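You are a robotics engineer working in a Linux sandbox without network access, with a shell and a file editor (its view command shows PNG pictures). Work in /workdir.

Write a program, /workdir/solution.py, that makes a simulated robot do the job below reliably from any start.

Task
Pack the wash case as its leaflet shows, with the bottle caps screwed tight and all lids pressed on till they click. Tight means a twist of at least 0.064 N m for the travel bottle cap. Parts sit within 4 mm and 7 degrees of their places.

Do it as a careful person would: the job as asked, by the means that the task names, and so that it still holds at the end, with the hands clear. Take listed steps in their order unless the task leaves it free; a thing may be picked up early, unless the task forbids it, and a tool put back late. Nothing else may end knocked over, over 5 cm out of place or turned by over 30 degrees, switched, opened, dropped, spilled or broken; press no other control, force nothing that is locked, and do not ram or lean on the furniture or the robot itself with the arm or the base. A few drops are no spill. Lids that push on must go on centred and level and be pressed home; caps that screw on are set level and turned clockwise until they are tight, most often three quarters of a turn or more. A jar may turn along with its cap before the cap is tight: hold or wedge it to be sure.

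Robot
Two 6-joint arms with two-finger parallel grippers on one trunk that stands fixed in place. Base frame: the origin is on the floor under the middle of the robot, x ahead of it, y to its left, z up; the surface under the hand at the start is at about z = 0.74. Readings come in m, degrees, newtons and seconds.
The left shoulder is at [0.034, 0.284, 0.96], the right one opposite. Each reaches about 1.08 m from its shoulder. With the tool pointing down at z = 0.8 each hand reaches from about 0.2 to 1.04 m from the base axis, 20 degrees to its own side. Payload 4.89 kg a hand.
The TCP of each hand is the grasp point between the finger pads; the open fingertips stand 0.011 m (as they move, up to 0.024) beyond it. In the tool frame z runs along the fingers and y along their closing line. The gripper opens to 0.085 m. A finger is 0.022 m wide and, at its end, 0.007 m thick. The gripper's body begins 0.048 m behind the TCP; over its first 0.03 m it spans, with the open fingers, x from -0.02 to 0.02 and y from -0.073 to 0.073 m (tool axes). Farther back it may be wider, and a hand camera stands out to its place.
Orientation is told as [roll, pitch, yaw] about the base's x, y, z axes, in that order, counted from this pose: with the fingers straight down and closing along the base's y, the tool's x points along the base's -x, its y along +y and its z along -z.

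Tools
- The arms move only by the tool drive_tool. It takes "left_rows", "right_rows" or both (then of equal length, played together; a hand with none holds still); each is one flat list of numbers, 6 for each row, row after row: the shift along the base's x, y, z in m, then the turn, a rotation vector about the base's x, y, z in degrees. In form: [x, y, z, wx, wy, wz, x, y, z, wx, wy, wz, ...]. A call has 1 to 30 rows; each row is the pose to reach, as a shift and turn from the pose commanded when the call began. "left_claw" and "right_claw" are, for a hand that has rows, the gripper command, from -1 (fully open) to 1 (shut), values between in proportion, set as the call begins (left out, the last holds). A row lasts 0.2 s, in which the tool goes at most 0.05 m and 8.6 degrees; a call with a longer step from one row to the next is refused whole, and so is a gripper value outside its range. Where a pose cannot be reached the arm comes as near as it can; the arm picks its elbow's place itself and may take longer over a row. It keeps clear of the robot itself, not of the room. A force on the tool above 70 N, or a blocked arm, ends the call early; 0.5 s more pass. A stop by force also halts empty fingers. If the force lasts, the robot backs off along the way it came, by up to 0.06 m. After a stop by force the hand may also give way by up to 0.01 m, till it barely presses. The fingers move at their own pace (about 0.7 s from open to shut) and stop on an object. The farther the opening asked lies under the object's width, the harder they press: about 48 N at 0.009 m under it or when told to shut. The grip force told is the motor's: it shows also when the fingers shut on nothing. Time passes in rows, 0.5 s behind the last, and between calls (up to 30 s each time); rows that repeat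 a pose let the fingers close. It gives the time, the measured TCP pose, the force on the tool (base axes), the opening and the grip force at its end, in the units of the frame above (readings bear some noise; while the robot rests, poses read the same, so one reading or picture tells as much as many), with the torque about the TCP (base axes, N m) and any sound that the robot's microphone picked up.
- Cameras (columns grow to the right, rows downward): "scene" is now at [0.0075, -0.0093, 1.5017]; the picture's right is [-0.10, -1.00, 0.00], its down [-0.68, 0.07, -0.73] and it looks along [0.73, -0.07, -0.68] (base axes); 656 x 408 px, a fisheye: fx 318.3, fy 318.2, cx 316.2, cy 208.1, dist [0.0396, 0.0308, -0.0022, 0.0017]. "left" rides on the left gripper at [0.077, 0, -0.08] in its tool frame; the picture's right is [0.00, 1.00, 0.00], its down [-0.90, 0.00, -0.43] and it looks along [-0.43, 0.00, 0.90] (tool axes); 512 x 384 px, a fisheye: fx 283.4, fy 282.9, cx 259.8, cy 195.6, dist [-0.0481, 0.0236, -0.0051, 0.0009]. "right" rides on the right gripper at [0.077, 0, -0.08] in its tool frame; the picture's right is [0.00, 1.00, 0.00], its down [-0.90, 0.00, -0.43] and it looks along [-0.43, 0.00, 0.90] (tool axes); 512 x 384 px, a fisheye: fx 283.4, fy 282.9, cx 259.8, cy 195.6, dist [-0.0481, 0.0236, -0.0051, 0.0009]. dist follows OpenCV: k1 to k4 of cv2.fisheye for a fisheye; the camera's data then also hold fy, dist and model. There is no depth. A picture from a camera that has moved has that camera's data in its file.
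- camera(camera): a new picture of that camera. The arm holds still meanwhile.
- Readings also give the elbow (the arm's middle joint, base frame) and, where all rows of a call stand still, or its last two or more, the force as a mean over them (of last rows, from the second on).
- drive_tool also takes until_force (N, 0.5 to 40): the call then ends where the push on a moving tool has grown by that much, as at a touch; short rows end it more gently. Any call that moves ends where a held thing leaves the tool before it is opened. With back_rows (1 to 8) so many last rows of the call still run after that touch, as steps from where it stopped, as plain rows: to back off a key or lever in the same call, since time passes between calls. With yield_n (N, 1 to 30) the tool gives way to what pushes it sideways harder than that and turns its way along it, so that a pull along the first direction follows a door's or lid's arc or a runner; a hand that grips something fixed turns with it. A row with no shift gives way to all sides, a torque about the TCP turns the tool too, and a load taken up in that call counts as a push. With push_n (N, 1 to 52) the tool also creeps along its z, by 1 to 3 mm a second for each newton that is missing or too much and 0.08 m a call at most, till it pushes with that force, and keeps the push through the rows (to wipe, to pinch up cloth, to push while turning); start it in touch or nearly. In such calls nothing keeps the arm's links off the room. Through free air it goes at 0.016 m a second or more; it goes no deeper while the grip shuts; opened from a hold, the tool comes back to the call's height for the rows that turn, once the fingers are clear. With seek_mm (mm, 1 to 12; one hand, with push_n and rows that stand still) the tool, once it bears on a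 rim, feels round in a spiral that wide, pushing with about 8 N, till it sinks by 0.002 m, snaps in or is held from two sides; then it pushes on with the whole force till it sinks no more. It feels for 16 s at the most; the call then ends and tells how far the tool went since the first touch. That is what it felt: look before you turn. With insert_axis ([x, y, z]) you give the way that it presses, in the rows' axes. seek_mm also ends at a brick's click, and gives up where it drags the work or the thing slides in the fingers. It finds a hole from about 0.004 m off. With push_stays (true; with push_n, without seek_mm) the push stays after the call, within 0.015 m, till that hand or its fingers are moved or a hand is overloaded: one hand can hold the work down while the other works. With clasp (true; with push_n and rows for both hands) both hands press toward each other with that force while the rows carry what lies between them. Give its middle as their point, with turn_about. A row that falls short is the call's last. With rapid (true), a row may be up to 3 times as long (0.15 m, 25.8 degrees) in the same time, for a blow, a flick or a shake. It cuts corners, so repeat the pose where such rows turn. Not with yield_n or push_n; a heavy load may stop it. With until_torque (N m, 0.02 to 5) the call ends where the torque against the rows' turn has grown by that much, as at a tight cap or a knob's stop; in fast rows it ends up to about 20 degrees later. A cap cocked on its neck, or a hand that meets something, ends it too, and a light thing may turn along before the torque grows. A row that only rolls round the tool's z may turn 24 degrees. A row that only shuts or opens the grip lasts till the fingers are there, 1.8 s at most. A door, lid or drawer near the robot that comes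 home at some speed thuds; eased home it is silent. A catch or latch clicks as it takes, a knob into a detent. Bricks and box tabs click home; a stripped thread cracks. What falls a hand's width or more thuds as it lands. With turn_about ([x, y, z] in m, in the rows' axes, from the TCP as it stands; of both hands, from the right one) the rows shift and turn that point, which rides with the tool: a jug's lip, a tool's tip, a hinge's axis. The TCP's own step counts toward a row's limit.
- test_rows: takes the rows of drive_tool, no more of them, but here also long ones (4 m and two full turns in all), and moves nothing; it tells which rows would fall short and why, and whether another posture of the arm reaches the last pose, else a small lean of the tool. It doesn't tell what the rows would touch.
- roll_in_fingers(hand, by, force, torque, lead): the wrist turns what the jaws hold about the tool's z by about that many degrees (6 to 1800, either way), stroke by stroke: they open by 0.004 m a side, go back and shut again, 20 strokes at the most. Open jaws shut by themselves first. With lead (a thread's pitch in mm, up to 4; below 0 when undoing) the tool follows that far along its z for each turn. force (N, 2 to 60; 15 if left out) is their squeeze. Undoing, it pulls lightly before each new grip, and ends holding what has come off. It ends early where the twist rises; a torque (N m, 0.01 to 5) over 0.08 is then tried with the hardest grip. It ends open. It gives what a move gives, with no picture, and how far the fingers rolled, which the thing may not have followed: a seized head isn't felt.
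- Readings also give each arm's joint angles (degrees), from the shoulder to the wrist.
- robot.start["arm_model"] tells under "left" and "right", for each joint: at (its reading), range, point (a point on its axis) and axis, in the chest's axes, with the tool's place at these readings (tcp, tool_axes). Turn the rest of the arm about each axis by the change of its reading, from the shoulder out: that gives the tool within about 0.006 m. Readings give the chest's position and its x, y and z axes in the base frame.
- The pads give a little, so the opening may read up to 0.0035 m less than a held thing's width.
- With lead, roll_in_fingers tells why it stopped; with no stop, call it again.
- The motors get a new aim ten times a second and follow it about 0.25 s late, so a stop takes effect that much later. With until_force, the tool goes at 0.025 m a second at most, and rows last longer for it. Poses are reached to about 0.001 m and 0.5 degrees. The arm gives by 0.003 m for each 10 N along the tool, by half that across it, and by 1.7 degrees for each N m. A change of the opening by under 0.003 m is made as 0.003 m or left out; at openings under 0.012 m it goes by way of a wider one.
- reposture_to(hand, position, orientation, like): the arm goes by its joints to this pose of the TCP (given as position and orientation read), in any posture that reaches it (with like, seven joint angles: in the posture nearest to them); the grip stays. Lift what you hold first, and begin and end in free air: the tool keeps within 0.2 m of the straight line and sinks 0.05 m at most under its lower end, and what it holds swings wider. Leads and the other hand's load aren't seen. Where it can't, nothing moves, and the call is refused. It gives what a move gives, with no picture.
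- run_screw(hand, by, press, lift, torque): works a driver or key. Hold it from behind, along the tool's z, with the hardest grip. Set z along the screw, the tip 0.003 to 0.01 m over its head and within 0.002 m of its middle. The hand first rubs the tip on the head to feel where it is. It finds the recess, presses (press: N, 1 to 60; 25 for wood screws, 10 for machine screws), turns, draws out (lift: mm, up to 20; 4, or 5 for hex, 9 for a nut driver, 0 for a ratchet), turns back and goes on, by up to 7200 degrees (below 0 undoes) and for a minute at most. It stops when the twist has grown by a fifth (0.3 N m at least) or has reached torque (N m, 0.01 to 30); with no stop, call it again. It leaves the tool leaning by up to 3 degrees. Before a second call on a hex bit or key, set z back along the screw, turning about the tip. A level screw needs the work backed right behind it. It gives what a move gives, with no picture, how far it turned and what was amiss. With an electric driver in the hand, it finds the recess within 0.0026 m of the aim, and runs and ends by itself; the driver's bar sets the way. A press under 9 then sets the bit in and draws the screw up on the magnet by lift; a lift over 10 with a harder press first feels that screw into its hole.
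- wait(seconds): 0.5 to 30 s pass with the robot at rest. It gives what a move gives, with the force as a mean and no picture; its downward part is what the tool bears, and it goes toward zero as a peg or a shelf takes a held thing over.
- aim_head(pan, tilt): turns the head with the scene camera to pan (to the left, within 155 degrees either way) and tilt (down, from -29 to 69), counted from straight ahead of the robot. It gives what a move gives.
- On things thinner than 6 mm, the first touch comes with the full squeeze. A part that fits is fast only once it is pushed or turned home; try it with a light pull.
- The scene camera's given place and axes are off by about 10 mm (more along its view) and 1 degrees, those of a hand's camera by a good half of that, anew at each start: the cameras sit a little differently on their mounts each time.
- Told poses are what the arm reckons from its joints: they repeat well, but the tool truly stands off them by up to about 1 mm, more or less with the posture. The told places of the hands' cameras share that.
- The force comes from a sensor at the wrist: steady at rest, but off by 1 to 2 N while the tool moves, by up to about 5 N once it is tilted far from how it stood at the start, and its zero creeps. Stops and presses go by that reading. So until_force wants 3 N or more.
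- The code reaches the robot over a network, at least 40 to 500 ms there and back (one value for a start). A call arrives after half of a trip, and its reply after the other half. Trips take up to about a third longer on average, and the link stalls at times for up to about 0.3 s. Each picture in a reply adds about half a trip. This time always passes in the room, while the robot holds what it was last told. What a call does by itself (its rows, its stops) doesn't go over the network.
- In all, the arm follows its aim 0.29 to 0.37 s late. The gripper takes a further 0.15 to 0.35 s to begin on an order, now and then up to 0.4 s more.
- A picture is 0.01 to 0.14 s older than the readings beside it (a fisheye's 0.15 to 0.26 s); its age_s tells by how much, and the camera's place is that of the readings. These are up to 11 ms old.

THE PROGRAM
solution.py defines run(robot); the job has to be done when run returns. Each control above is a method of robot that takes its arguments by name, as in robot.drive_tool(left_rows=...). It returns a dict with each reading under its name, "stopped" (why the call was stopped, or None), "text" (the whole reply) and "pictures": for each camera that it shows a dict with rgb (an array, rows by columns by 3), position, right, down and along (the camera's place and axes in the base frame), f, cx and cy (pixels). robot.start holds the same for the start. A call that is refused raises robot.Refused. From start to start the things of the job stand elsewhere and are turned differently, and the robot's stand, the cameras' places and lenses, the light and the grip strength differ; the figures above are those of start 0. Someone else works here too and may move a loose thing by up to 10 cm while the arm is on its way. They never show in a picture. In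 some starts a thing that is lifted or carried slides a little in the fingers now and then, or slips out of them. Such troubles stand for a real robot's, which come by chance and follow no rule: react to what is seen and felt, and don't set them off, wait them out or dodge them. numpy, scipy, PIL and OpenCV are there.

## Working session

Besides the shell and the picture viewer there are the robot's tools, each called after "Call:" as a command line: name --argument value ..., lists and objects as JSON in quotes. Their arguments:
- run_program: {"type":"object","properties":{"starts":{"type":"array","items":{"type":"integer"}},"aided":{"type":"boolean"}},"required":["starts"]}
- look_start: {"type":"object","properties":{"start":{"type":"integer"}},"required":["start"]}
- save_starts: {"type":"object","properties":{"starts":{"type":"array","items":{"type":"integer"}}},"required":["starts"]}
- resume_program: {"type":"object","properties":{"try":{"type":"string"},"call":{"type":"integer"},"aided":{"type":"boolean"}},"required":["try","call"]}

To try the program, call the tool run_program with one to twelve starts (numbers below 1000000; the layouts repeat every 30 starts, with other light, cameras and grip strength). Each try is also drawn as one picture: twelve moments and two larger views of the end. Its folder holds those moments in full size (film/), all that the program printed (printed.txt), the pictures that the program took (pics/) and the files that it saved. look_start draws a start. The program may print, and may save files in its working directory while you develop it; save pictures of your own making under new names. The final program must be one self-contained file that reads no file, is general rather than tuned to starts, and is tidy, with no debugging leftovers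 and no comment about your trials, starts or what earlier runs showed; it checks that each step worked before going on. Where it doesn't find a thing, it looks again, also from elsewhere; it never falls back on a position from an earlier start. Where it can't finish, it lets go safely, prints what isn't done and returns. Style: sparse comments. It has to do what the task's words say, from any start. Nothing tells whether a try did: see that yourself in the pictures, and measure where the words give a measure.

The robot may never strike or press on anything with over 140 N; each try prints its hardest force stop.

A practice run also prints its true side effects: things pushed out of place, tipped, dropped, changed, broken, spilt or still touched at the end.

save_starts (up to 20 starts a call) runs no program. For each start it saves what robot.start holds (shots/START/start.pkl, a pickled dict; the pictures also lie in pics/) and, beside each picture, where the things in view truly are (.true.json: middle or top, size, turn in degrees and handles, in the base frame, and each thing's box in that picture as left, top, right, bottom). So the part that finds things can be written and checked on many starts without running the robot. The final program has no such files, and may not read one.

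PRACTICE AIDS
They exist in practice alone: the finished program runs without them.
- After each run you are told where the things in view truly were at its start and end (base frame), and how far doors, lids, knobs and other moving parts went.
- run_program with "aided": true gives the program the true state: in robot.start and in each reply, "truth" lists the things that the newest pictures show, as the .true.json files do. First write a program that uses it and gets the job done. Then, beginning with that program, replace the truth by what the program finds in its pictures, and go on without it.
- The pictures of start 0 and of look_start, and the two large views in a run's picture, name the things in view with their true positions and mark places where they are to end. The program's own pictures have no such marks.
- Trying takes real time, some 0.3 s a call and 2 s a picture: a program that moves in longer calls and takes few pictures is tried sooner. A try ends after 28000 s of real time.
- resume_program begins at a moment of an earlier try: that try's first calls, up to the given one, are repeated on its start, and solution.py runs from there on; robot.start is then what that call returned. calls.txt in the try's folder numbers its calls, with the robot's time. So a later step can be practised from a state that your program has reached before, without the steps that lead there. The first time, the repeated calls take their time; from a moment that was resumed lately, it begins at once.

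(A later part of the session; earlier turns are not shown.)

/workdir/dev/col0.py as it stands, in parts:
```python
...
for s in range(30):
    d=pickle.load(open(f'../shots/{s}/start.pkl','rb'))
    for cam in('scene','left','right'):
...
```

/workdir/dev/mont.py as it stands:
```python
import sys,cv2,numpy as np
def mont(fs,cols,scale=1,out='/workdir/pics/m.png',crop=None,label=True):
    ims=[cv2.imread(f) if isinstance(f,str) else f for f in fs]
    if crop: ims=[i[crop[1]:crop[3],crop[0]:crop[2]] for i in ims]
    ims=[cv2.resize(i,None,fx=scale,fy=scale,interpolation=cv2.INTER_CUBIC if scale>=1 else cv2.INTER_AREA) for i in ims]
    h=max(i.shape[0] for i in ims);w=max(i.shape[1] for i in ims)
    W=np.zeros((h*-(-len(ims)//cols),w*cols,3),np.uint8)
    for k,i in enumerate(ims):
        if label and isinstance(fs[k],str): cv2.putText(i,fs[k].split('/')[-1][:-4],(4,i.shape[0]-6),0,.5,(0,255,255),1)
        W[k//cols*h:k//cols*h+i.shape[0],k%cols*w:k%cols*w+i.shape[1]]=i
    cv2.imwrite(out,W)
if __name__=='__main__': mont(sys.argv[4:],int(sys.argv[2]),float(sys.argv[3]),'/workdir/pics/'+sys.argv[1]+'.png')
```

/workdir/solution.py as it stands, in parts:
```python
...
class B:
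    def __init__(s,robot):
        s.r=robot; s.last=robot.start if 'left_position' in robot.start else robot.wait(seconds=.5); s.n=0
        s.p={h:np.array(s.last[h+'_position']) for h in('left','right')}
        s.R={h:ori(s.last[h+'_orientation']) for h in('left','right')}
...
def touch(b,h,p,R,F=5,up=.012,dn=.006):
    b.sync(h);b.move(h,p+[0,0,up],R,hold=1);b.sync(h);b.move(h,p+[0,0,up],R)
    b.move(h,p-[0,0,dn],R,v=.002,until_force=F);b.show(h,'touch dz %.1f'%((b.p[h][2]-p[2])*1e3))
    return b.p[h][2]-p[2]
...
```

View /workdir/pics/m.png

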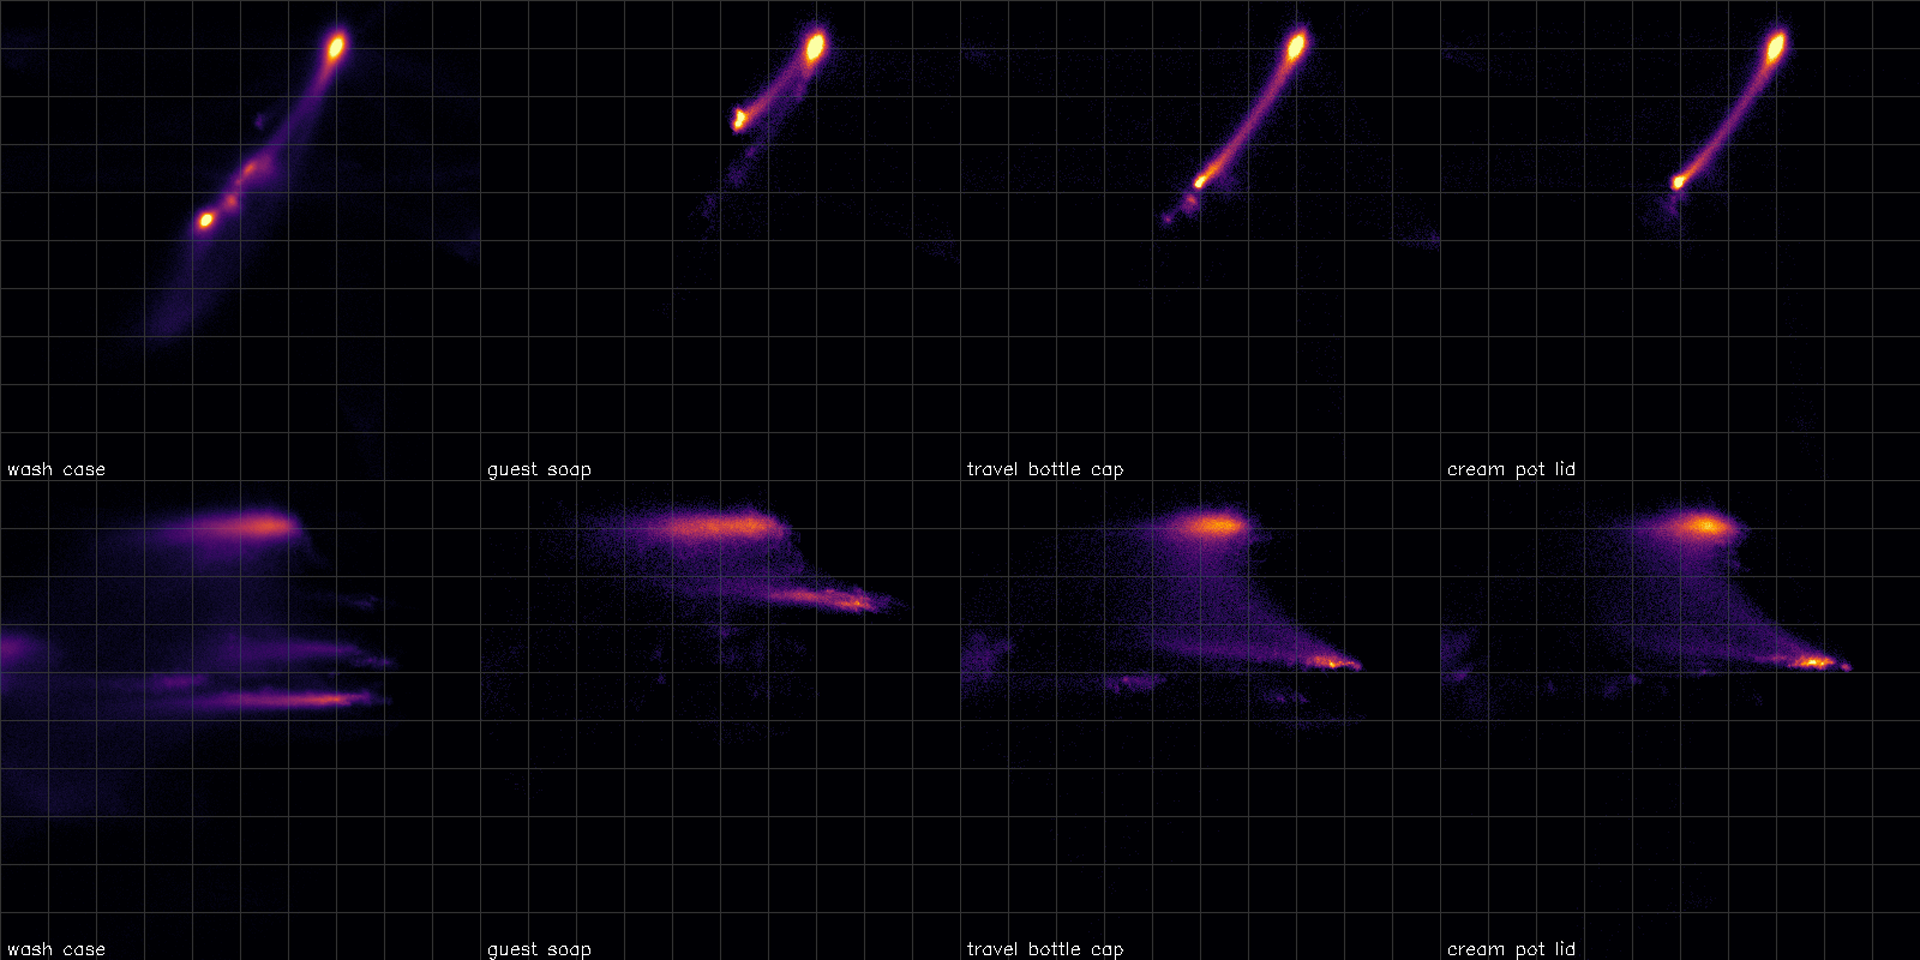

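```bash
cd /workdir; cat > dev/src/10_base.py <<'EOF'
"""Packs the wash case as its leaflet shows, guided by the hand cameras and by touch."""
from dataclasses import dataclass, field

import cv2
import numpy as np
from scipy.spatial.transform import Rotation

MM = 0.001
TABLE = 0.74
UP = np.array([0.0, 0.0, 1.0])
FINGERS_DOWN = np.diag([-1.0, 1.0, -1.0, 1.0])


class Trouble(Exception):
    """A step did not work out."""


# ---------------------------------------------------------------- poses

def frame(shift=(0, 0, 0), turn=(0, 0, 0)):
    """Pose from a shift in metres and a rotation vector in degrees."""
    pose = np.eye(4)
    pose[:3, :3] = cv2.Rodrigues(np.radians(np.asarray(turn, float)))[0]
    pose[:3, 3] = shift
    return pose


def upright(x=0.0, y=0.0, z=0.0, yaw=0.0):
    return frame((x, y, z), (0, 0, yaw))


def tool_pose(position, yaw, pitch=0.0, roll=0.0):
    return upright(*position, yaw) @ frame(turn=(0, pitch, 0)) @ frame(turn=(roll, 0, 0)) @ FINGERS_DOWN


def tool_angles(pose):
    return Rotation.from_matrix((pose @ FINGERS_DOWN)[:3, :3]).as_euler("ZYX", degrees=True)


def shifted(pose, shift):
    moved = np.array(pose)
    moved[..., :3, 3] += shift
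    return moved


def lifted(pose, height):
    return shifted(pose, np.multiply.outer(height, UP))


def turn_between(a, b):
    return Rotation.from_matrix(b[:3, :3] @ a[:3, :3].T).as_rotvec(degrees=True)


def put(pose, points):
    return points @ np.swapaxes(pose[..., :3, :3], -1, -2) + pose[..., None, :3, 3]


def yaw_of(pose):
    return np.degrees(np.arctan2(pose[1, 0], pose[0, 0]))


def lean_of(pose):
    return np.degrees(np.arccos(np.clip(pose[2, 2], -1, 1)))


def wrap(angle):
    return (angle + 180) % 360 - 180


def norm(v):
    return np.linalg.norm(v, axis=-1)


def unit(v):
    return v / np.maximum(norm(v), 1e-12)[..., None]


def dot(a, b):
    return (a * b).sum(-1)


inverse = np.linalg.inv
EOF
cat > dev/src/20_parts.py <<'EOF'
# ---------------------------------------------------------------- the things, in millimetres

class Solid:
    """A rounded box or cylinder; each level is a height and how far the side is set in there."""

    def __init__(self, half_x, half_y, radius, levels, x=0.0, y=0.0):
        angle = (np.arange(40) + 0.5) * np.pi / 20
        round_ = np.c_[np.cos(angle), np.sin(angle)]
        corners = np.sign(round_) * (half_x - radius, half_y - radius) + (x, y)
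        self.points = MM * np.vstack([np.c_[corners + (radius - inset) * round_, np.full(40, z)]
                                      for z, inset in levels])
        low, high = levels[0][0], levels[-1][0]
        self.middle = MM * np.array([x, y, (low + high) / 2])
        self.core = MM * np.array([half_x - radius, half_y - radius])
        self.radius, self.half_height = MM * radius, MM * (high - low) / 2

    def distance(self, points):
        offset = np.abs(points - self.middle)
        x, y = offset[..., 0] - self.core[0], offset[..., 1] - self.core[1]
        side = np.hypot(np.maximum(x, 0), np.maximum(y, 0)) + np.minimum(np.maximum(x, y), 0) - self.radius
        top = offset[..., 2] - self.half_height
        return np.hypot(np.maximum(side, 0), np.maximum(top, 0)) + np.minimum(np.maximum(side, top), 0)


def cylinder(radius, levels, x=0.0, y=0.0):
    return Solid(radius, radius, radius, levels, x, y)


@dataclass
class Hold:
    """A way to grip a part: its width there, the height of the fingertips, the overlap of the pads."""
    width: float
    tips: float
    overlap: float
    yaw: float = 0.0
    aside: float = 0.0
    cost: float = 0.0


@dataclass
class Kind:
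    colour: str
    seen: list
    holds: list = field(default_factory=list)
    squeeze: float = 8.0
    oblong: bool = False
    unseen: list = field(default_factory=list)

    def __post_init__(self):
        self.solids = self.seen + self.unseen
        self.points = np.vstack([solid.points for solid in self.solids])
        self.height = self.points[:, 2].max()
        self.radius = norm(self.points[:, :2]).max()


def bottle(colour):
    return Kind(colour, [cylinder(18, [(0, 1), (1, 0), (64, 0), (70, 5)]), cylinder(10.5, [(70, 0), (83, 0)])],
                [Hold(36, 42, 22)])


def pot(colour):
    return Kind(colour, [cylinder(21, [(0, 1), (1, 0), (20, 0)]), cylinder(17.3, [(20, 0), (28, 0)])],
                [Hold(42, 11.5, 9)])


TUBE = Kind("teal", [cylinder(13, [(0, 2), (2, 0), (94, 0), (98, 4)])], [Hold(26, 68, 24)])
CAP = Kind("white", [cylinder(15, [(0, 0), (19.5, 0), (20.5, 1)])], [Hold(30, 6, 14)])
POT_LID = Kind("white", [cylinder(21, [(0, 0), (15, 0), (16, 1)])], [Hold(42, 3.5, 12)])
DISH = Kind("red", [Solid(40, 28, 4, [(0, 1), (1, 0), (10, 0)]), Solid(37, 25, 2, [(10, 0), (19, 0)])],
            [Hold(73, 11.5, 8, 90, aside, abs(aside) / 30) for aside in (0, -15, 15)], oblong=True)
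SOAP = Kind("soap", [Solid(31, 19, 6, [(0, 6), (1.8, 1.8), (6, 0), (18, 0), (22.2, 1.8), (24, 6)])],
            [Hold(62, 10, 9, 90), Hold(38, 10, 9, cost=0.5)], squeeze=4.5, oblong=True)
DISH_LID = Kind("red", [Solid(40, 28, 4, [(0, 0), (19, 0), (21.1, 0.9), (22, 3)])],
                [Hold(80, 11, 9, 90, aside, abs(aside) / 30) for aside in (0, -19, 19)], oblong=True)
CASE_LID = Kind("navy", [Solid(45, 7, 1.5, [(104, 0), (114, 0)])]
                + [Solid(5, 7, 1.5, [(90, 0), (105, 0)], x) for x in (-40, 40)],
                [Hold(14, 94, 28)], squeeze=14, oblong=True, unseen=[Solid(109, 71.5, 8, [(0, 0), (90, 0)])])
CASE = Kind("tray", [Solid(105.2, 67.8, 6, [(25, 0), (34, 0)])], oblong=True,
            unseen=[Solid(109, 71.5, 8, [(0, 0), (25, 0)])])
EOF
cat > dev/src/30_view.py <<'EOF'
# ---------------------------------------------------------------- pictures

# Log red/green and log blue/green against the table's wood: a span, its tolerance, the least brightness.
COLOURS = {
    "wood": ((0.03, -0.05), (-0.02, 0.04), 0.03, -1.0),
    "pink": ((0.20, 0.35), (0.65, 0.57), 0.07, -1.5),
    "green": ((-0.50, 0.03), (-0.95, -0.10), 0.08, -1.8),
    "yellow": ((-0.03, -0.45), (0.02, -1.30), 0.08, -1.5),
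    "orange": ((0.22, -0.25), (0.50, -0.85), 0.08, -1.8),
    "purple": ((0.03, 0.60), (0.22, 1.15), 0.08, -1.8),
    "teal": ((-0.70, 0.26), (-1.20, 0.30), 0.08, -1.8),
    "red": ((0.45, 0.20), (1.10, 0.24), 0.08, -1.5),
    "soap": ((-0.13, 0.115), (-0.165, 0.16), 0.02, -0.6),
    "white": ((-0.16, 0.235), (-0.205, 0.285), 0.02, -0.6),
    "tray": ((-0.25, 0.34), (-0.285, 0.37), 0.02, -0.7),
    "navy": ((-0.31, 0.47), (-0.42, 0.68), 0.05, -2.2),
}


def label_colours(rgb):
    logs = np.log(cv2.GaussianBlur(rgb, (0, 0), 0.8) + 8)
    tone = np.dstack([logs[..., 0] - logs[..., 1], logs[..., 2] - logs[..., 1], logs.max(-1)])
    sample = tone[::3, ::3].reshape(-1, 3)
    sample = sample[sample[:, 2] > 3.7]
    wood = np.array([0.205, -0.30, 4.7])
    for spread in (0.2, 0.12, 0.08):
        near = norm(sample[:, :2] - wood[:2]) < spread
        if near.sum() > 100:
            wood = np.median(sample[near], axis=0)
    a, b, light = cv2.split((tone - wood).astype(np.float32))
    best = np.full(a.shape, 3.0, np.float32)
    labels = np.full(a.shape, -1, np.int8)
    for index, ((a0, b0), (a1, b1), tolerance, darkest) in enumerate(COLOURS.values()):
        da, db = a1 - a0, b1 - b0
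        along = np.clip(((a - a0) * da + (b - b0) * db) / (da * da + db * db), 0, 1)
        miss = np.hypot(a - a0 - along * da, b - b0 - along * db) / tolerance
        better = (miss < best) & (light > darkest)
        best[better], labels[better] = miss[better], index
    return labels, light


class View:
    """A picture with its lens and place; a hand's picture also knows where the fingers were."""

    def __init__(self, picture, hand=None):
        self.rgb = np.asarray(picture["rgb"], np.float32)
        self.labels, self.light = label_colours(self.rgb)
        u, _, v = np.linalg.svd(np.c_[picture["right"], picture["down"], picture["along"]])
        self.told = frame(picture["position"])
        self.told[:3, :3] = u @ v
        self.focus = np.array([picture["f"], picture["fy"]])
        self.centre = np.array([picture["cx"], picture["cy"]])
        self.lens = np.r_[np.asarray(picture["dist"], float)[::-1], 1.0]
        self.hand = hand
        if hand:
            self.tool, self.opening = hand.pose, hand.opening

    @property
    def pose(self):
        return self.told @ self.hand.mount if self.hand else self.told

    def project(self, points):
        pose = self.pose
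        local = (points - pose[:3, 3]) @ pose[:3, :3]
        off_axis = np.hypot(local[..., 0], local[..., 1]) + 1e-12
        angle = np.minimum(np.arctan2(off_axis, local[..., 2]), 1.7)
        bent = angle * np.polyval(self.lens, angle * angle)
        return self.centre + self.focus * local[..., :2] * (bent / off_axis)[..., None]

    def where(self, colour):
        return (self.labels == list(COLOURS).index(colour)).astype(np.float32)

    def cover(self, clouds, grow=0):
        """Mask of the pixels that convex point clouds cover."""
        mask = np.zeros(self.labels.shape, np.uint8)
        for cloud in clouds:
            hull = cv2.convexHull(self.project(cloud).astype(np.float32))
            cv2.fillConvexPoly(mask, np.round(hull * 8).astype(np.int32), 1, shift=3)
        if grow:
            mask = cv2.dilate(mask, cv2.getStructuringElement(cv2.MORPH_ELLIPSE, (2 * grow + 1,) * 2))
        return mask


def sample(image, pixels, outside=0.0, smooth=cv2.INTER_LINEAR):
    return cv2.remap(image, pixels.astype(np.float32), None, smooth, borderValue=outside)
EOF
cat > dev/build.sh <<'EOF'
#!/bin/bash
cd /workdir/dev
python3 - "$@" <<'PY'
import glob,sys
parts=[open(f).read().strip('\n') for f in sorted(glob.glob('src/*.py'))]
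src='\n\n\n'.join(parts)+'\n'
open('sol.py','w').write(src)
if len(sys.argv)>1:
    extra=''.join('\n\n'+open(f).read() for f in sys.argv[1:] if f!='final')
    open('../solution.py','w').write(src+extra)
PY
EOF
chmod +x dev/build.sh; dev/build.sh; cat > dev/viz.py <<'EOF'
import sys;sys.path.insert(0,'/workdir/dev')
from sol import *
from mont import mont
import pickle
PAL=np.array([(90,70,40),(255,130,190),(0,220,0),(255,255,0),(255,130,0),(150,0,255),(0,200,200),(255,0,0),(255,220,160),(255,255,255),(130,170,255),(0,0,200),(0,0,0)],np.uint8)
def lab(v):return PAL[v.labels][...,::-1].copy()
def bgr(v):return np.uint8(v.rgb[...,::-1]).copy()
np.set_printoptions(precision=3,suppress=True,linewidth=200)
EOF
cd dev; python3 - <<'EOF'
from viz import *
import time
o=[]
for f in ['../runs/013_start0/a0.pkl','../runs/006_start0/a5.pkl','../shots/19/start.pkl','../shots/21/start.pkl']:
    p=pickle.load(open(f,'rb'))['pictures'];p=p.get('right') or p['left']
    t=time.time();v=View(p);print(time.time()-t)
    o+=[bgr(v)[::-1,::-1],lab(v)[::-1,::-1]]
mont(o,2,1.3)
EOF
```

```text
0.038304805755615234
0.03922152519226074
0.03799295425415039
0.03117966651916504
```

View /workdir/pics/m.png

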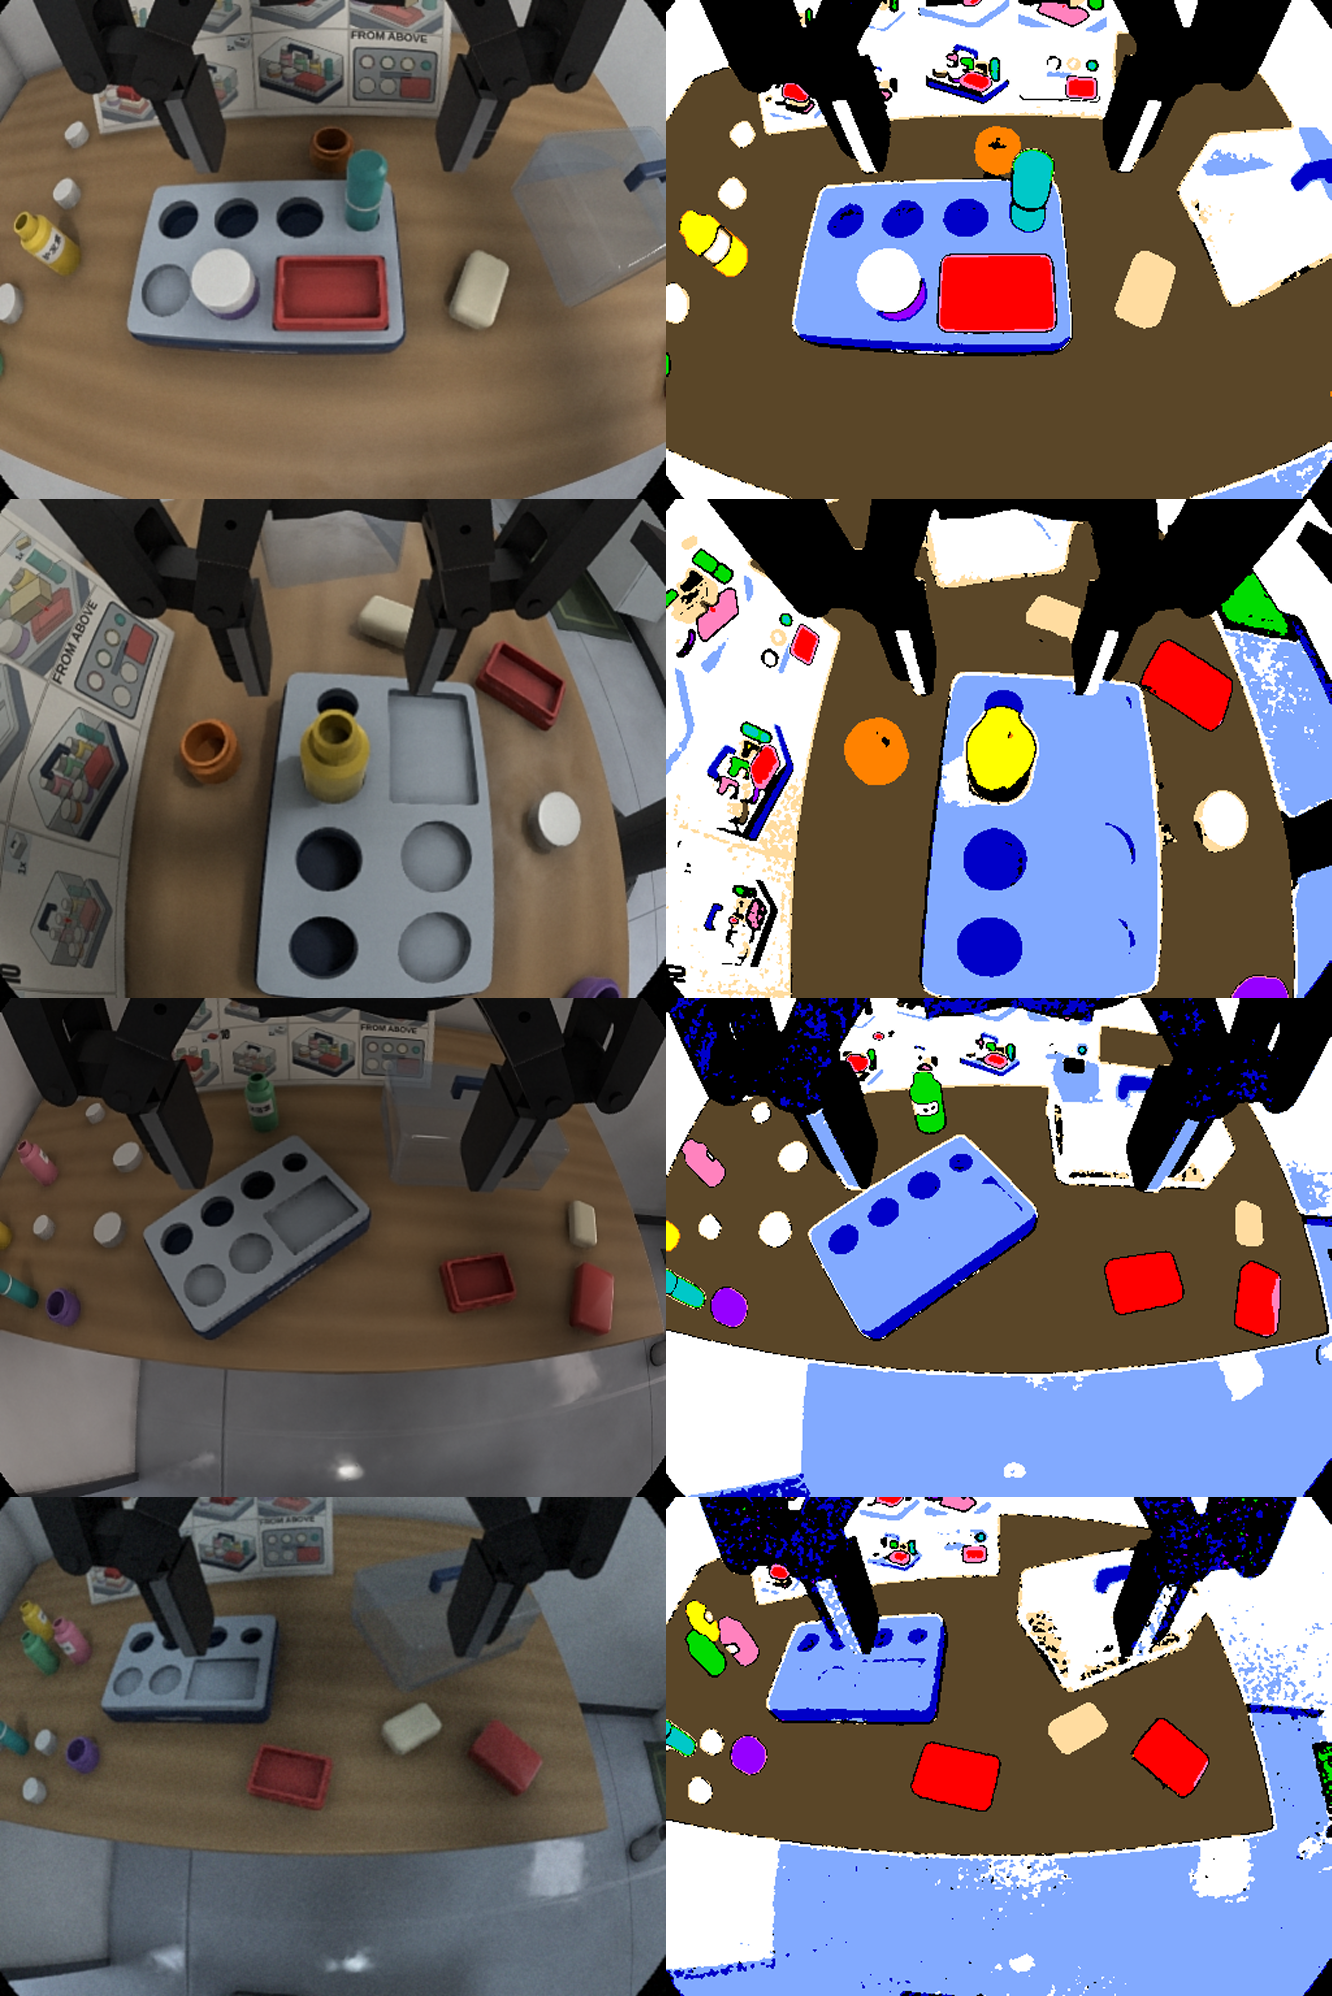

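```bash
cd /workdir; cat > dev/src/35_fit.py <<'EOF'
# ---------------------------------------------------------------- fitting shapes to pictures

def outline(view, solids, pose, count=90):
    """Points along the silhouette of convex solids, with its direction there, in the base frame."""
    to_camera = inverse(view.pose) @ pose
    hulls = []
    for solid in solids:
        local = put(to_camera, solid.points)
        if local[:, 2].min() < 0.01:
            return np.zeros((0, 3)), np.zeros((0, 3))
        flat = local[:, :2] / local[:, 2:]
        order = cv2.convexHull(flat.astype(np.float32), returnPoints=False).ravel()
        order = np.r_[order, order[0]]
        hulls.append((solid.points[order], flat[order]))
    spacing = sum(norm(np.diff(ring, axis=0)).sum() for ring, _ in hulls) / count
    points, directions = [], []
    for ring, _ in hulls:
        steps = np.diff(ring, axis=0)
        run = np.r_[0, np.cumsum(norm(steps))]
        marks = np.arange(spacing / 2, run[-1], spacing)
        index = np.searchsorted(run, marks) - 1
        along = unit(steps[index])
        here = ring[index] + along * (marks - run[index])[:, None]
        local = put(to_camera, here)
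        keep = np.ones(len(here), bool)
        for other, flat in hulls:
            if other is not ring:
                sides = unit(np.diff(flat, axis=0))
                offset = (local[:, :2] / local[:, 2:])[:, None] - flat[:-1]
                keep &= (sides[:, 0] * offset[..., 1] - sides[:, 1] * offset[..., 0]).min(1) < -0.002
        points.append(here[keep])
        directions.append(along[keep])
    return put(pose, np.vstack(points)), np.vstack(directions) @ pose[:3, :3].T


def trace(view, own, hidden, points, directions, reach):
    """Looks across an outline for the edge of the colour `own`.

    Gives the visible points, their normals in the picture, and the pixels of the edge (NaN if none).
    """
    pixels = view.project(points)
    height, width = hidden.shape
    column, row = np.clip(np.round(pixels).astype(int), 0, (width - 1, height - 1)).T
    shown = (hidden[row, column] == 0) & (np.abs(pixels - (width / 2, height / 2)) < (width / 2 - 5, height / 2 - 5)).all(1)
    points, pixels = points[shown], pixels[shown]
    if not len(points):
        return points, pixels, pixels
    normals = unit(view.project(points + 1e-4 * directions[shown]) - pixels)[:, ::-1] * (1, -1)
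    steps = np.arange(-reach - 4, reach + 4.1, 0.5)
    line = pixels[:, None] + normals[:, None] * steps[:, None]
    colour = sample(view.rgb, line, smooth=cv2.INTER_CUBIC)
    colour = (colour + np.roll(colour, 1, 1) + np.roll(colour, -1, 1)) / 3
    own = cv2.blur(sample(own, line), (4, 1))
    change = np.roll(colour, -1, 1) - np.roll(colour, 1, 1)
    # Shading changes brightness, the edge changes hue too: brightness counts less.
    brighter = dot(change, unit(np.roll(colour, 4, 1) + 1))
    strength = np.sqrt(np.maximum(dot(change, change) - 0.92 * brighter ** 2, 0))
    before, after = np.roll(strength, 1, 1), np.roll(strength, -1, 1)
    contrast = np.roll(own, 5, 1) - 0.8 * np.roll(own, -5, 1)
    usable = (strength >= before) & (strength > after) & (contrast > 0.3) & (strength > 1.5)
    usable &= (np.abs(steps) <= reach) & (sample(hidden, line, 1) == 0)
    score = usable * contrast * np.sqrt(strength) * np.exp(-0.5 * (steps / reach) ** 2)
    best = np.arange(len(points)), score.argmax(1)
    bend = np.minimum(before[best] + after[best] - 2 * strength[best], -1e-6)
    offset = steps[best[1]] + 0.25 * (before[best] - after[best]) / bend
    return points, normals, pixels + normals * np.where(usable[best], offset, np.nan)[:, None]


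@dataclass
class Fit:
    pose: np.ndarray
    shown: int
    matched: int

    @property
    def share(self):
        return self.matched / max(self.shown, 1)


def fit(kind, pose, views, masks, give, about=None, floor=0.0, reach=12.0, calibrate=False):
    """Moves `pose` till the outline lies on the edges in all views.

    `give` is how far it is expected to move along (mm) and round (degrees) the axes of `about`.
    With `calibrate`, the mount of the views' camera is corrected as well.
    """
    about = pose if about is None else about
    relative = inverse(about) @ pose
    scale = np.r_[give, np.array([8, 8, 8, 1, 1, 1]) * calibrate] * np.tile(np.repeat([MM, np.pi / 180], 3), 2)
    owns = [view.where(kind.colour) + (kind.colour == "white") * 0.6 * view.where("soap") for view in views]
    state = np.zeros(12)
    hand = views[0].hand
    mount = hand.mount if calibrate else None
    for span in np.maximum(reach * 0.6 ** np.arange(np.ceil(np.log(reach / 2) / np.log(1 / 0.6)) + 2), 2):
        rows, misses, shown = [], [], 0
        for view, own, hidden in zip(views, owns, masks):
            points, directions = outline(view, kind.seen, pose, 160 if kind is CASE else 90)
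            above = points[:, 2] > floor
            points, normals, edges = trace(view, own, hidden, points[above], directions[above], span)
            shown += len(points)
            found = np.isfinite(edges[:, 0])
            points, normals, edges = points[found], normals[found], edges[found]
            pixels = view.project(points)
            slope = dot(view.project(points + 1e-5 * np.eye(3)[:, None]) - pixels, normals).T / 1e-5
            pivot, camera = (pose @ inverse(relative))[:3, 3], view.pose
            rows.append(np.c_[slope @ about[:3, :3], np.cross(points - pivot, slope) @ about[:3, :3],
                              -slope @ camera[:3, :3], -np.cross(points - camera[:3, 3], slope) @ camera[:3, :3]])
            misses.append(dot(edges - pixels, normals))
        rows, misses = np.vstack(rows) * scale, np.concatenate(misses)
        step = np.zeros(12)
        for tolerance in (1.0, 0.5, 0.25, 0.25):
            weighted = rows.T / (1 + ((misses - rows @ step) / (span * tolerance)) ** 2)
            step = np.linalg.solve(weighted @ rows + np.eye(12), weighted @ misses - state)
        state += step
        change = state * scale
        pose = about @ frame(change[:3], np.degrees(change[3:6])) @ relative
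        if calibrate:
            hand.mount = mount @ frame(change[6:9], np.degrees(change[9:]))
    return Fit(pose, shown, int((np.abs(misses - rows @ step) < 1.1).sum()))
EOF
cat > dev/src/40_arm.py <<'EOF'
# ---------------------------------------------------------------- the arm and the gripper

def tip_reach(opening):
    """How far the fingertips stand beyond the TCP."""
    return np.sqrt(0.0575 ** 2 - (opening / 2 - 0.0055) ** 2) - 0.033


def link(sections, spacing):
    """Surface points of a bar through sections (half width in x, y from, y to, z), all in mm."""
    sections = np.array(sections, float)
    points = []
    for start, end in zip(sections, sections[1:]):
        for half, inner, outer, z in np.linspace(start, end, int(np.abs(end - start).max() / spacing) + 2):
            points += [(x, y, z) for x in np.linspace(-half, half, int(2 * half / spacing) + 2) for y in (inner, outer)]
    return MM * np.array(points)


def gripper(opening):
    """The gripper's convex pieces as point clouds in the tool frame."""
    pad, tip = opening / 2 / MM, tip_reach(opening) / MM
    elbow = 73 - 0.0021 * (85 - 2 * pad) ** 2
    finger = [link([(11, pad, pad + 7.5, tip), (11, pad, pad + 7.5, tip - 38)], 7),
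              link([(7.5, pad + 7, pad + 13, tip - 6), (7.5, pad + 7, pad + 13, tip - 40)], 8),
              link([(18, pad + 2, pad + 14, tip - 38), (16, pad + 1, pad + 31, tip - 45),
                    (15, pad + 18, pad + 33, tip - 54)], 9),
              link([(15, pad + 18, pad + 33, tip - 54), (15, elbow - 18, elbow, tip - 92)], 15),
              link([(20, pad + 1, pad + 15, tip - 44), (20, 6, 21, -75)], 20)]
    palm = link([(16, -18, 18, -48), (20, -42, 42, -78)], 16)
    return finger + [piece * (1, -1, 1) for piece in finger] + [palm]


# The hand's body, its camera and the block opposite, as spheres in the tool frame.
HAND_SPHERES = MM * np.array([(0, 0, -125, 46), (0, 0, -165, 44), (0, 0, -205, 44), (78, 0, -96, 21),
                              (52, 0, -110, 12), (-42, 0, -92, 21), (-42, 0, -108, 21)])


@dataclass
class Posture:
    """What the arm does for each of some tool poses."""
    reachable: np.ndarray
    bend: np.ndarray
    wrist: np.ndarray
    yaw: np.ndarray
    joints: np.ndarray


def posture(side, poses):
    axis, across = poses[..., :3, 2], poses[..., :3, 0]
    base = np.array([0.06, 0.42 * side, 0.96])
    outer = poses[..., :3, 3] - 0.2422 * axis
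    span = outer - base
    heading = (np.arctan2(span[..., 1], span[..., 0])
               + side * np.arcsin(np.minimum(0.134 / norm(span[..., :2]), 1)))
    ahead = np.stack([np.cos(heading), np.sin(heading), 0 * heading], -1)
    normal = np.cross(UP, ahead)
    middle_axis = unit(np.cross(axis, normal))
    inner = outer - 0.1 * middle_axis
    out, up = dot(inner - base, ahead), inner[..., 2] - base[2]
    bend = np.arccos(np.clip((out ** 2 + up ** 2 - 0.425 ** 2 - 0.392 ** 2) / (2 * 0.425 * 0.392), -1, 1))
    shoulder = np.arctan2(out, up) - np.arctan2(0.392 * np.sin(bend), 0.425 + 0.392 * np.cos(bend))
    elbow = base + 0.425 * (np.sin(shoulder)[..., None] * ahead + np.cos(shoulder)[..., None] * UP)
    forearm_end = inner + 0.134 * side * normal
    wrist = np.degrees(np.arctan2(dot(np.cross(middle_axis, across), axis), -dot(middle_axis, across)))
    yaw = np.degrees(np.arctan2(-poses[..., 0, 1], poses[..., 1, 1]))
    yaw = wrist + np.degrees(heading) + wrap(yaw - wrist - np.degrees(heading))
    bend = np.degrees(bend)
    reachable = (bend > 14) & (bend < 135) & (np.abs(wrist) < 168) & (np.abs(dot(axis, normal)) < 0.92)
    joints = np.stack([outer, inner, forearm_end, (2 * forearm_end + elbow) / 3, elbow], -2)
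    return Posture(reachable, bend, wrist, yaw, joints)
EOF
cat > dev/src/45_world.py <<'EOF'
# ---------------------------------------------------------------- the table and what stands on it

TABLE_SIZE = np.array([0.60, 1.05])


def plan_grid(pose, size, cell, z):
    """Points of a level grid round `pose`; rows run along its x."""
    x, y = np.meshgrid(*(np.arange(-(n // 2), n // 2 + 1) * cell for n in np.round(np.divide(size, cell))),
                       indexing="ij")
    return put(pose, np.stack([x, y, np.full(x.shape, z - pose[2, 3])], -1))


def find_table(views, guess=None):
    """Pose of the table top: the rectangle of its size that holds the most wood."""
    marks = [np.where(view.labels == 0, 1, -0.7 * (view.light > -0.6)).astype(np.float32) for view in views]
    stages = [(0.01, 2.0, 30, 0.6)] * (guess is None) + [(0.004, 0.5, 5, 0.05), (0.002, 0.15, 3, 0.008)]
    pose = upright(0.7, 0, TABLE) if guess is None else guess
    for cell, step, steps, slack in stages:
        size = np.round(TABLE_SIZE / cell / 2).astype(int) * 2 + 1
        extent = TABLE_SIZE + 2 * slack + (0.9 if slack > 0.1 else 0.06)
        grid = plan_grid(pose, extent, cell, TABLE)
        wood = sum(sample(mark, view.project(grid)) for view, mark in zip(views, marks))
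        middle = (np.array(wood.shape[::-1]) - 1) / 2
        best = -np.inf
        for yaw in np.arange(-steps, steps + 1) * step:
            turned = cv2.warpAffine(wood, cv2.getRotationMatrix2D(middle, -yaw, 1), wood.shape[::-1])
            held = cv2.blur(turned, tuple(size[::-1]), borderType=cv2.BORDER_CONSTANT)
            _, most, _, at = cv2.minMaxLoc(held)
            if most > best:
                best, found = most, pose @ upright(yaw=yaw) @ upright(*((at - middle)[::-1] * cell))
        pose = found
    return pose if best > 0.2 else None
EOF
dev/build.sh; cd dev; cat > t_table.py <<'EOF'
from viz import *
import time,sol
o=[];R={}
for s in range(30):
    d=pickle.load(open(f'../shots/{s}/start.pkl','rb'))['pictures']
    V=[View(d[k]) for k in('scene','left','right')]
    t=time.time();T=find_table(V);print(s,T[:2,3],round(yaw_of(T),1),round(time.time()-t,2));R[s]=T
    if s in(0,2,5,10,14,17,21,24):
      for v in V:
        im=bgr(v)
        a=np.linspace(-1,1,60);P=np.vstack([np.c_[a*.3,a*0+k*.525,a*0] for k in(1,-1)]+[np.c_[a*0+k*.3,a*.525,a*0] for k in(1,-1)])
        L=np.vstack([np.c_[a*0+.112,.04+.21*a,a*0],np.c_[a*0+.25,.04+.21*a,a*0+.265]]+[np.c_[.181+.069*a,a*0+.04+.21*k,.1325*(1+a)] for k in(1,-1)])
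        for u in v.project(put(T,np.vstack([P,L]))):cv2.circle(im,tuple(np.int32(u)),1,(0,255,0),-1)
        o.append(im)
mont(o,6,.55);pickle.dump(R,open('tables.pkl','wb'))
EOF
python3 t_table.py
```

```text
0 [ 0.848 -0.006] 0.3 0.11
1 [ 0.858 -0.002] 0.6 0.1
2 [0.864 0.106] -0.3 0.1
3 [ 0.69  -0.001] -0.4 0.09
4 [ 0.86  -0.002] 0.3 0.09
5 [ 0.856 -0.004] -4.0 0.09
6 [ 0.87 -0.01] 0.0 0.09
7 [ 0.868 -0.018] 0.5 0.09
8 [ 0.862 -0.004] 1.0 0.09
9 [ 0.86  -0.006] 0.3 0.09
10 [0.72  0.062] -0.4 0.09
11 [0.866 0.01 ] 0.5 0.09
12 [ 0.664 -0.013] -0.4 0.09
13 [ 0.852 -0.044] 1.5 0.1
14 [0.963 0.288] 0.4 0.09
15 [0.872 0.054] 0.0 0.09
16 [0.91  0.012] 0.0 0.09
17 [ 0.916 -0.042] 0.0 0.09
18 [0.868 0.002] 0.8 0.09
19 [0.858 0.042] 0.4 0.09
20 [0.862 0.094] 0.0 0.09
21 [ 0.856 -0.008] -0.8 0.1
22 [ 0.66  -0.058] 0.5 0.09
23 [ 0.868 -0.042] 0.5 0.09
24 [ 0.697 -0.259] -44.4 0.09
25 [0.864 0.008] 0.5 0.09
26 [0.722 0.051] -2.0 0.09
27 [0.866 0.004] 0.0 0.09
28 [ 0.902 -0.044] -0.5 0.09
29 [0.864 0.114] 0.6 0.09
```

View /workdir/pics/m.png

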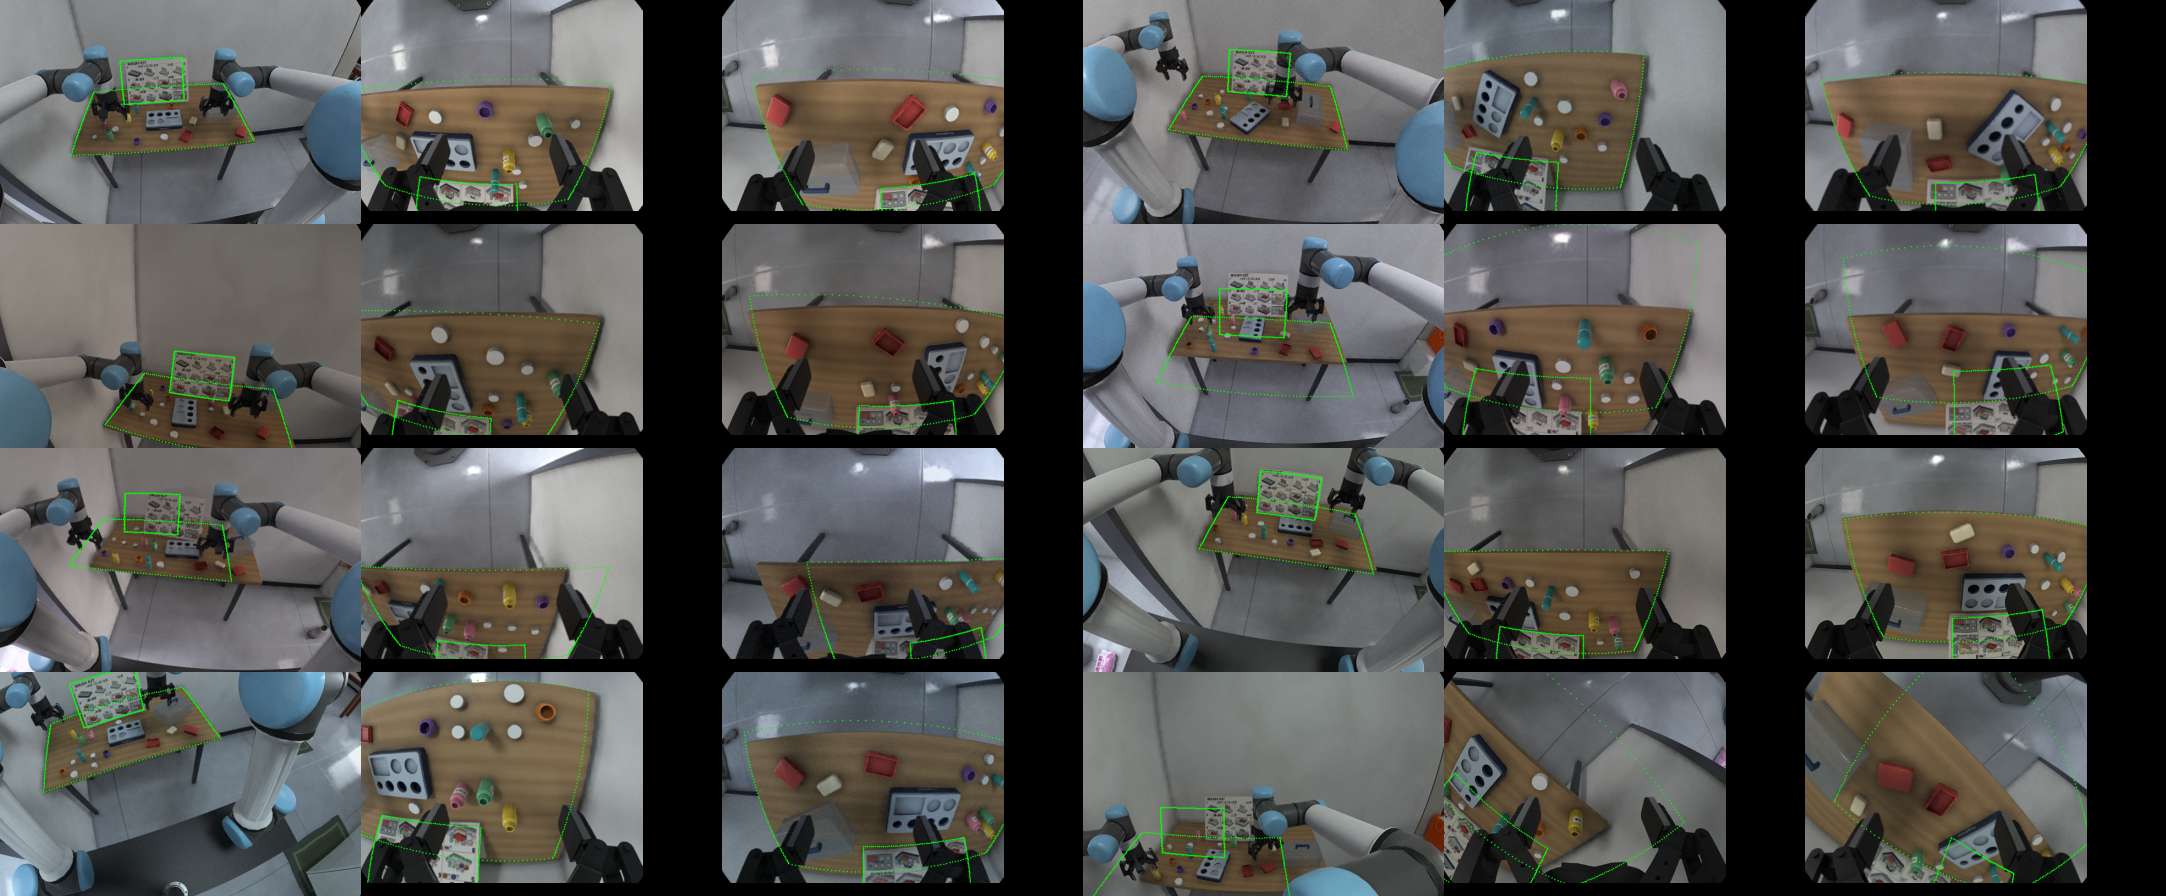

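```bash
cd /workdir; sed -i 's/-0.7 \* (view.light > -0.6)/-0.05 * (view.light > -0.6)/' dev/src/45_world.py; dev/build.sh; cd dev; python3 t_table.py | column -c 200
```

```text
bash: column: command not found
Exception ignored on flushing sys.stdout:
BrokenPipeError: [Errno 32] Broken pipe
```

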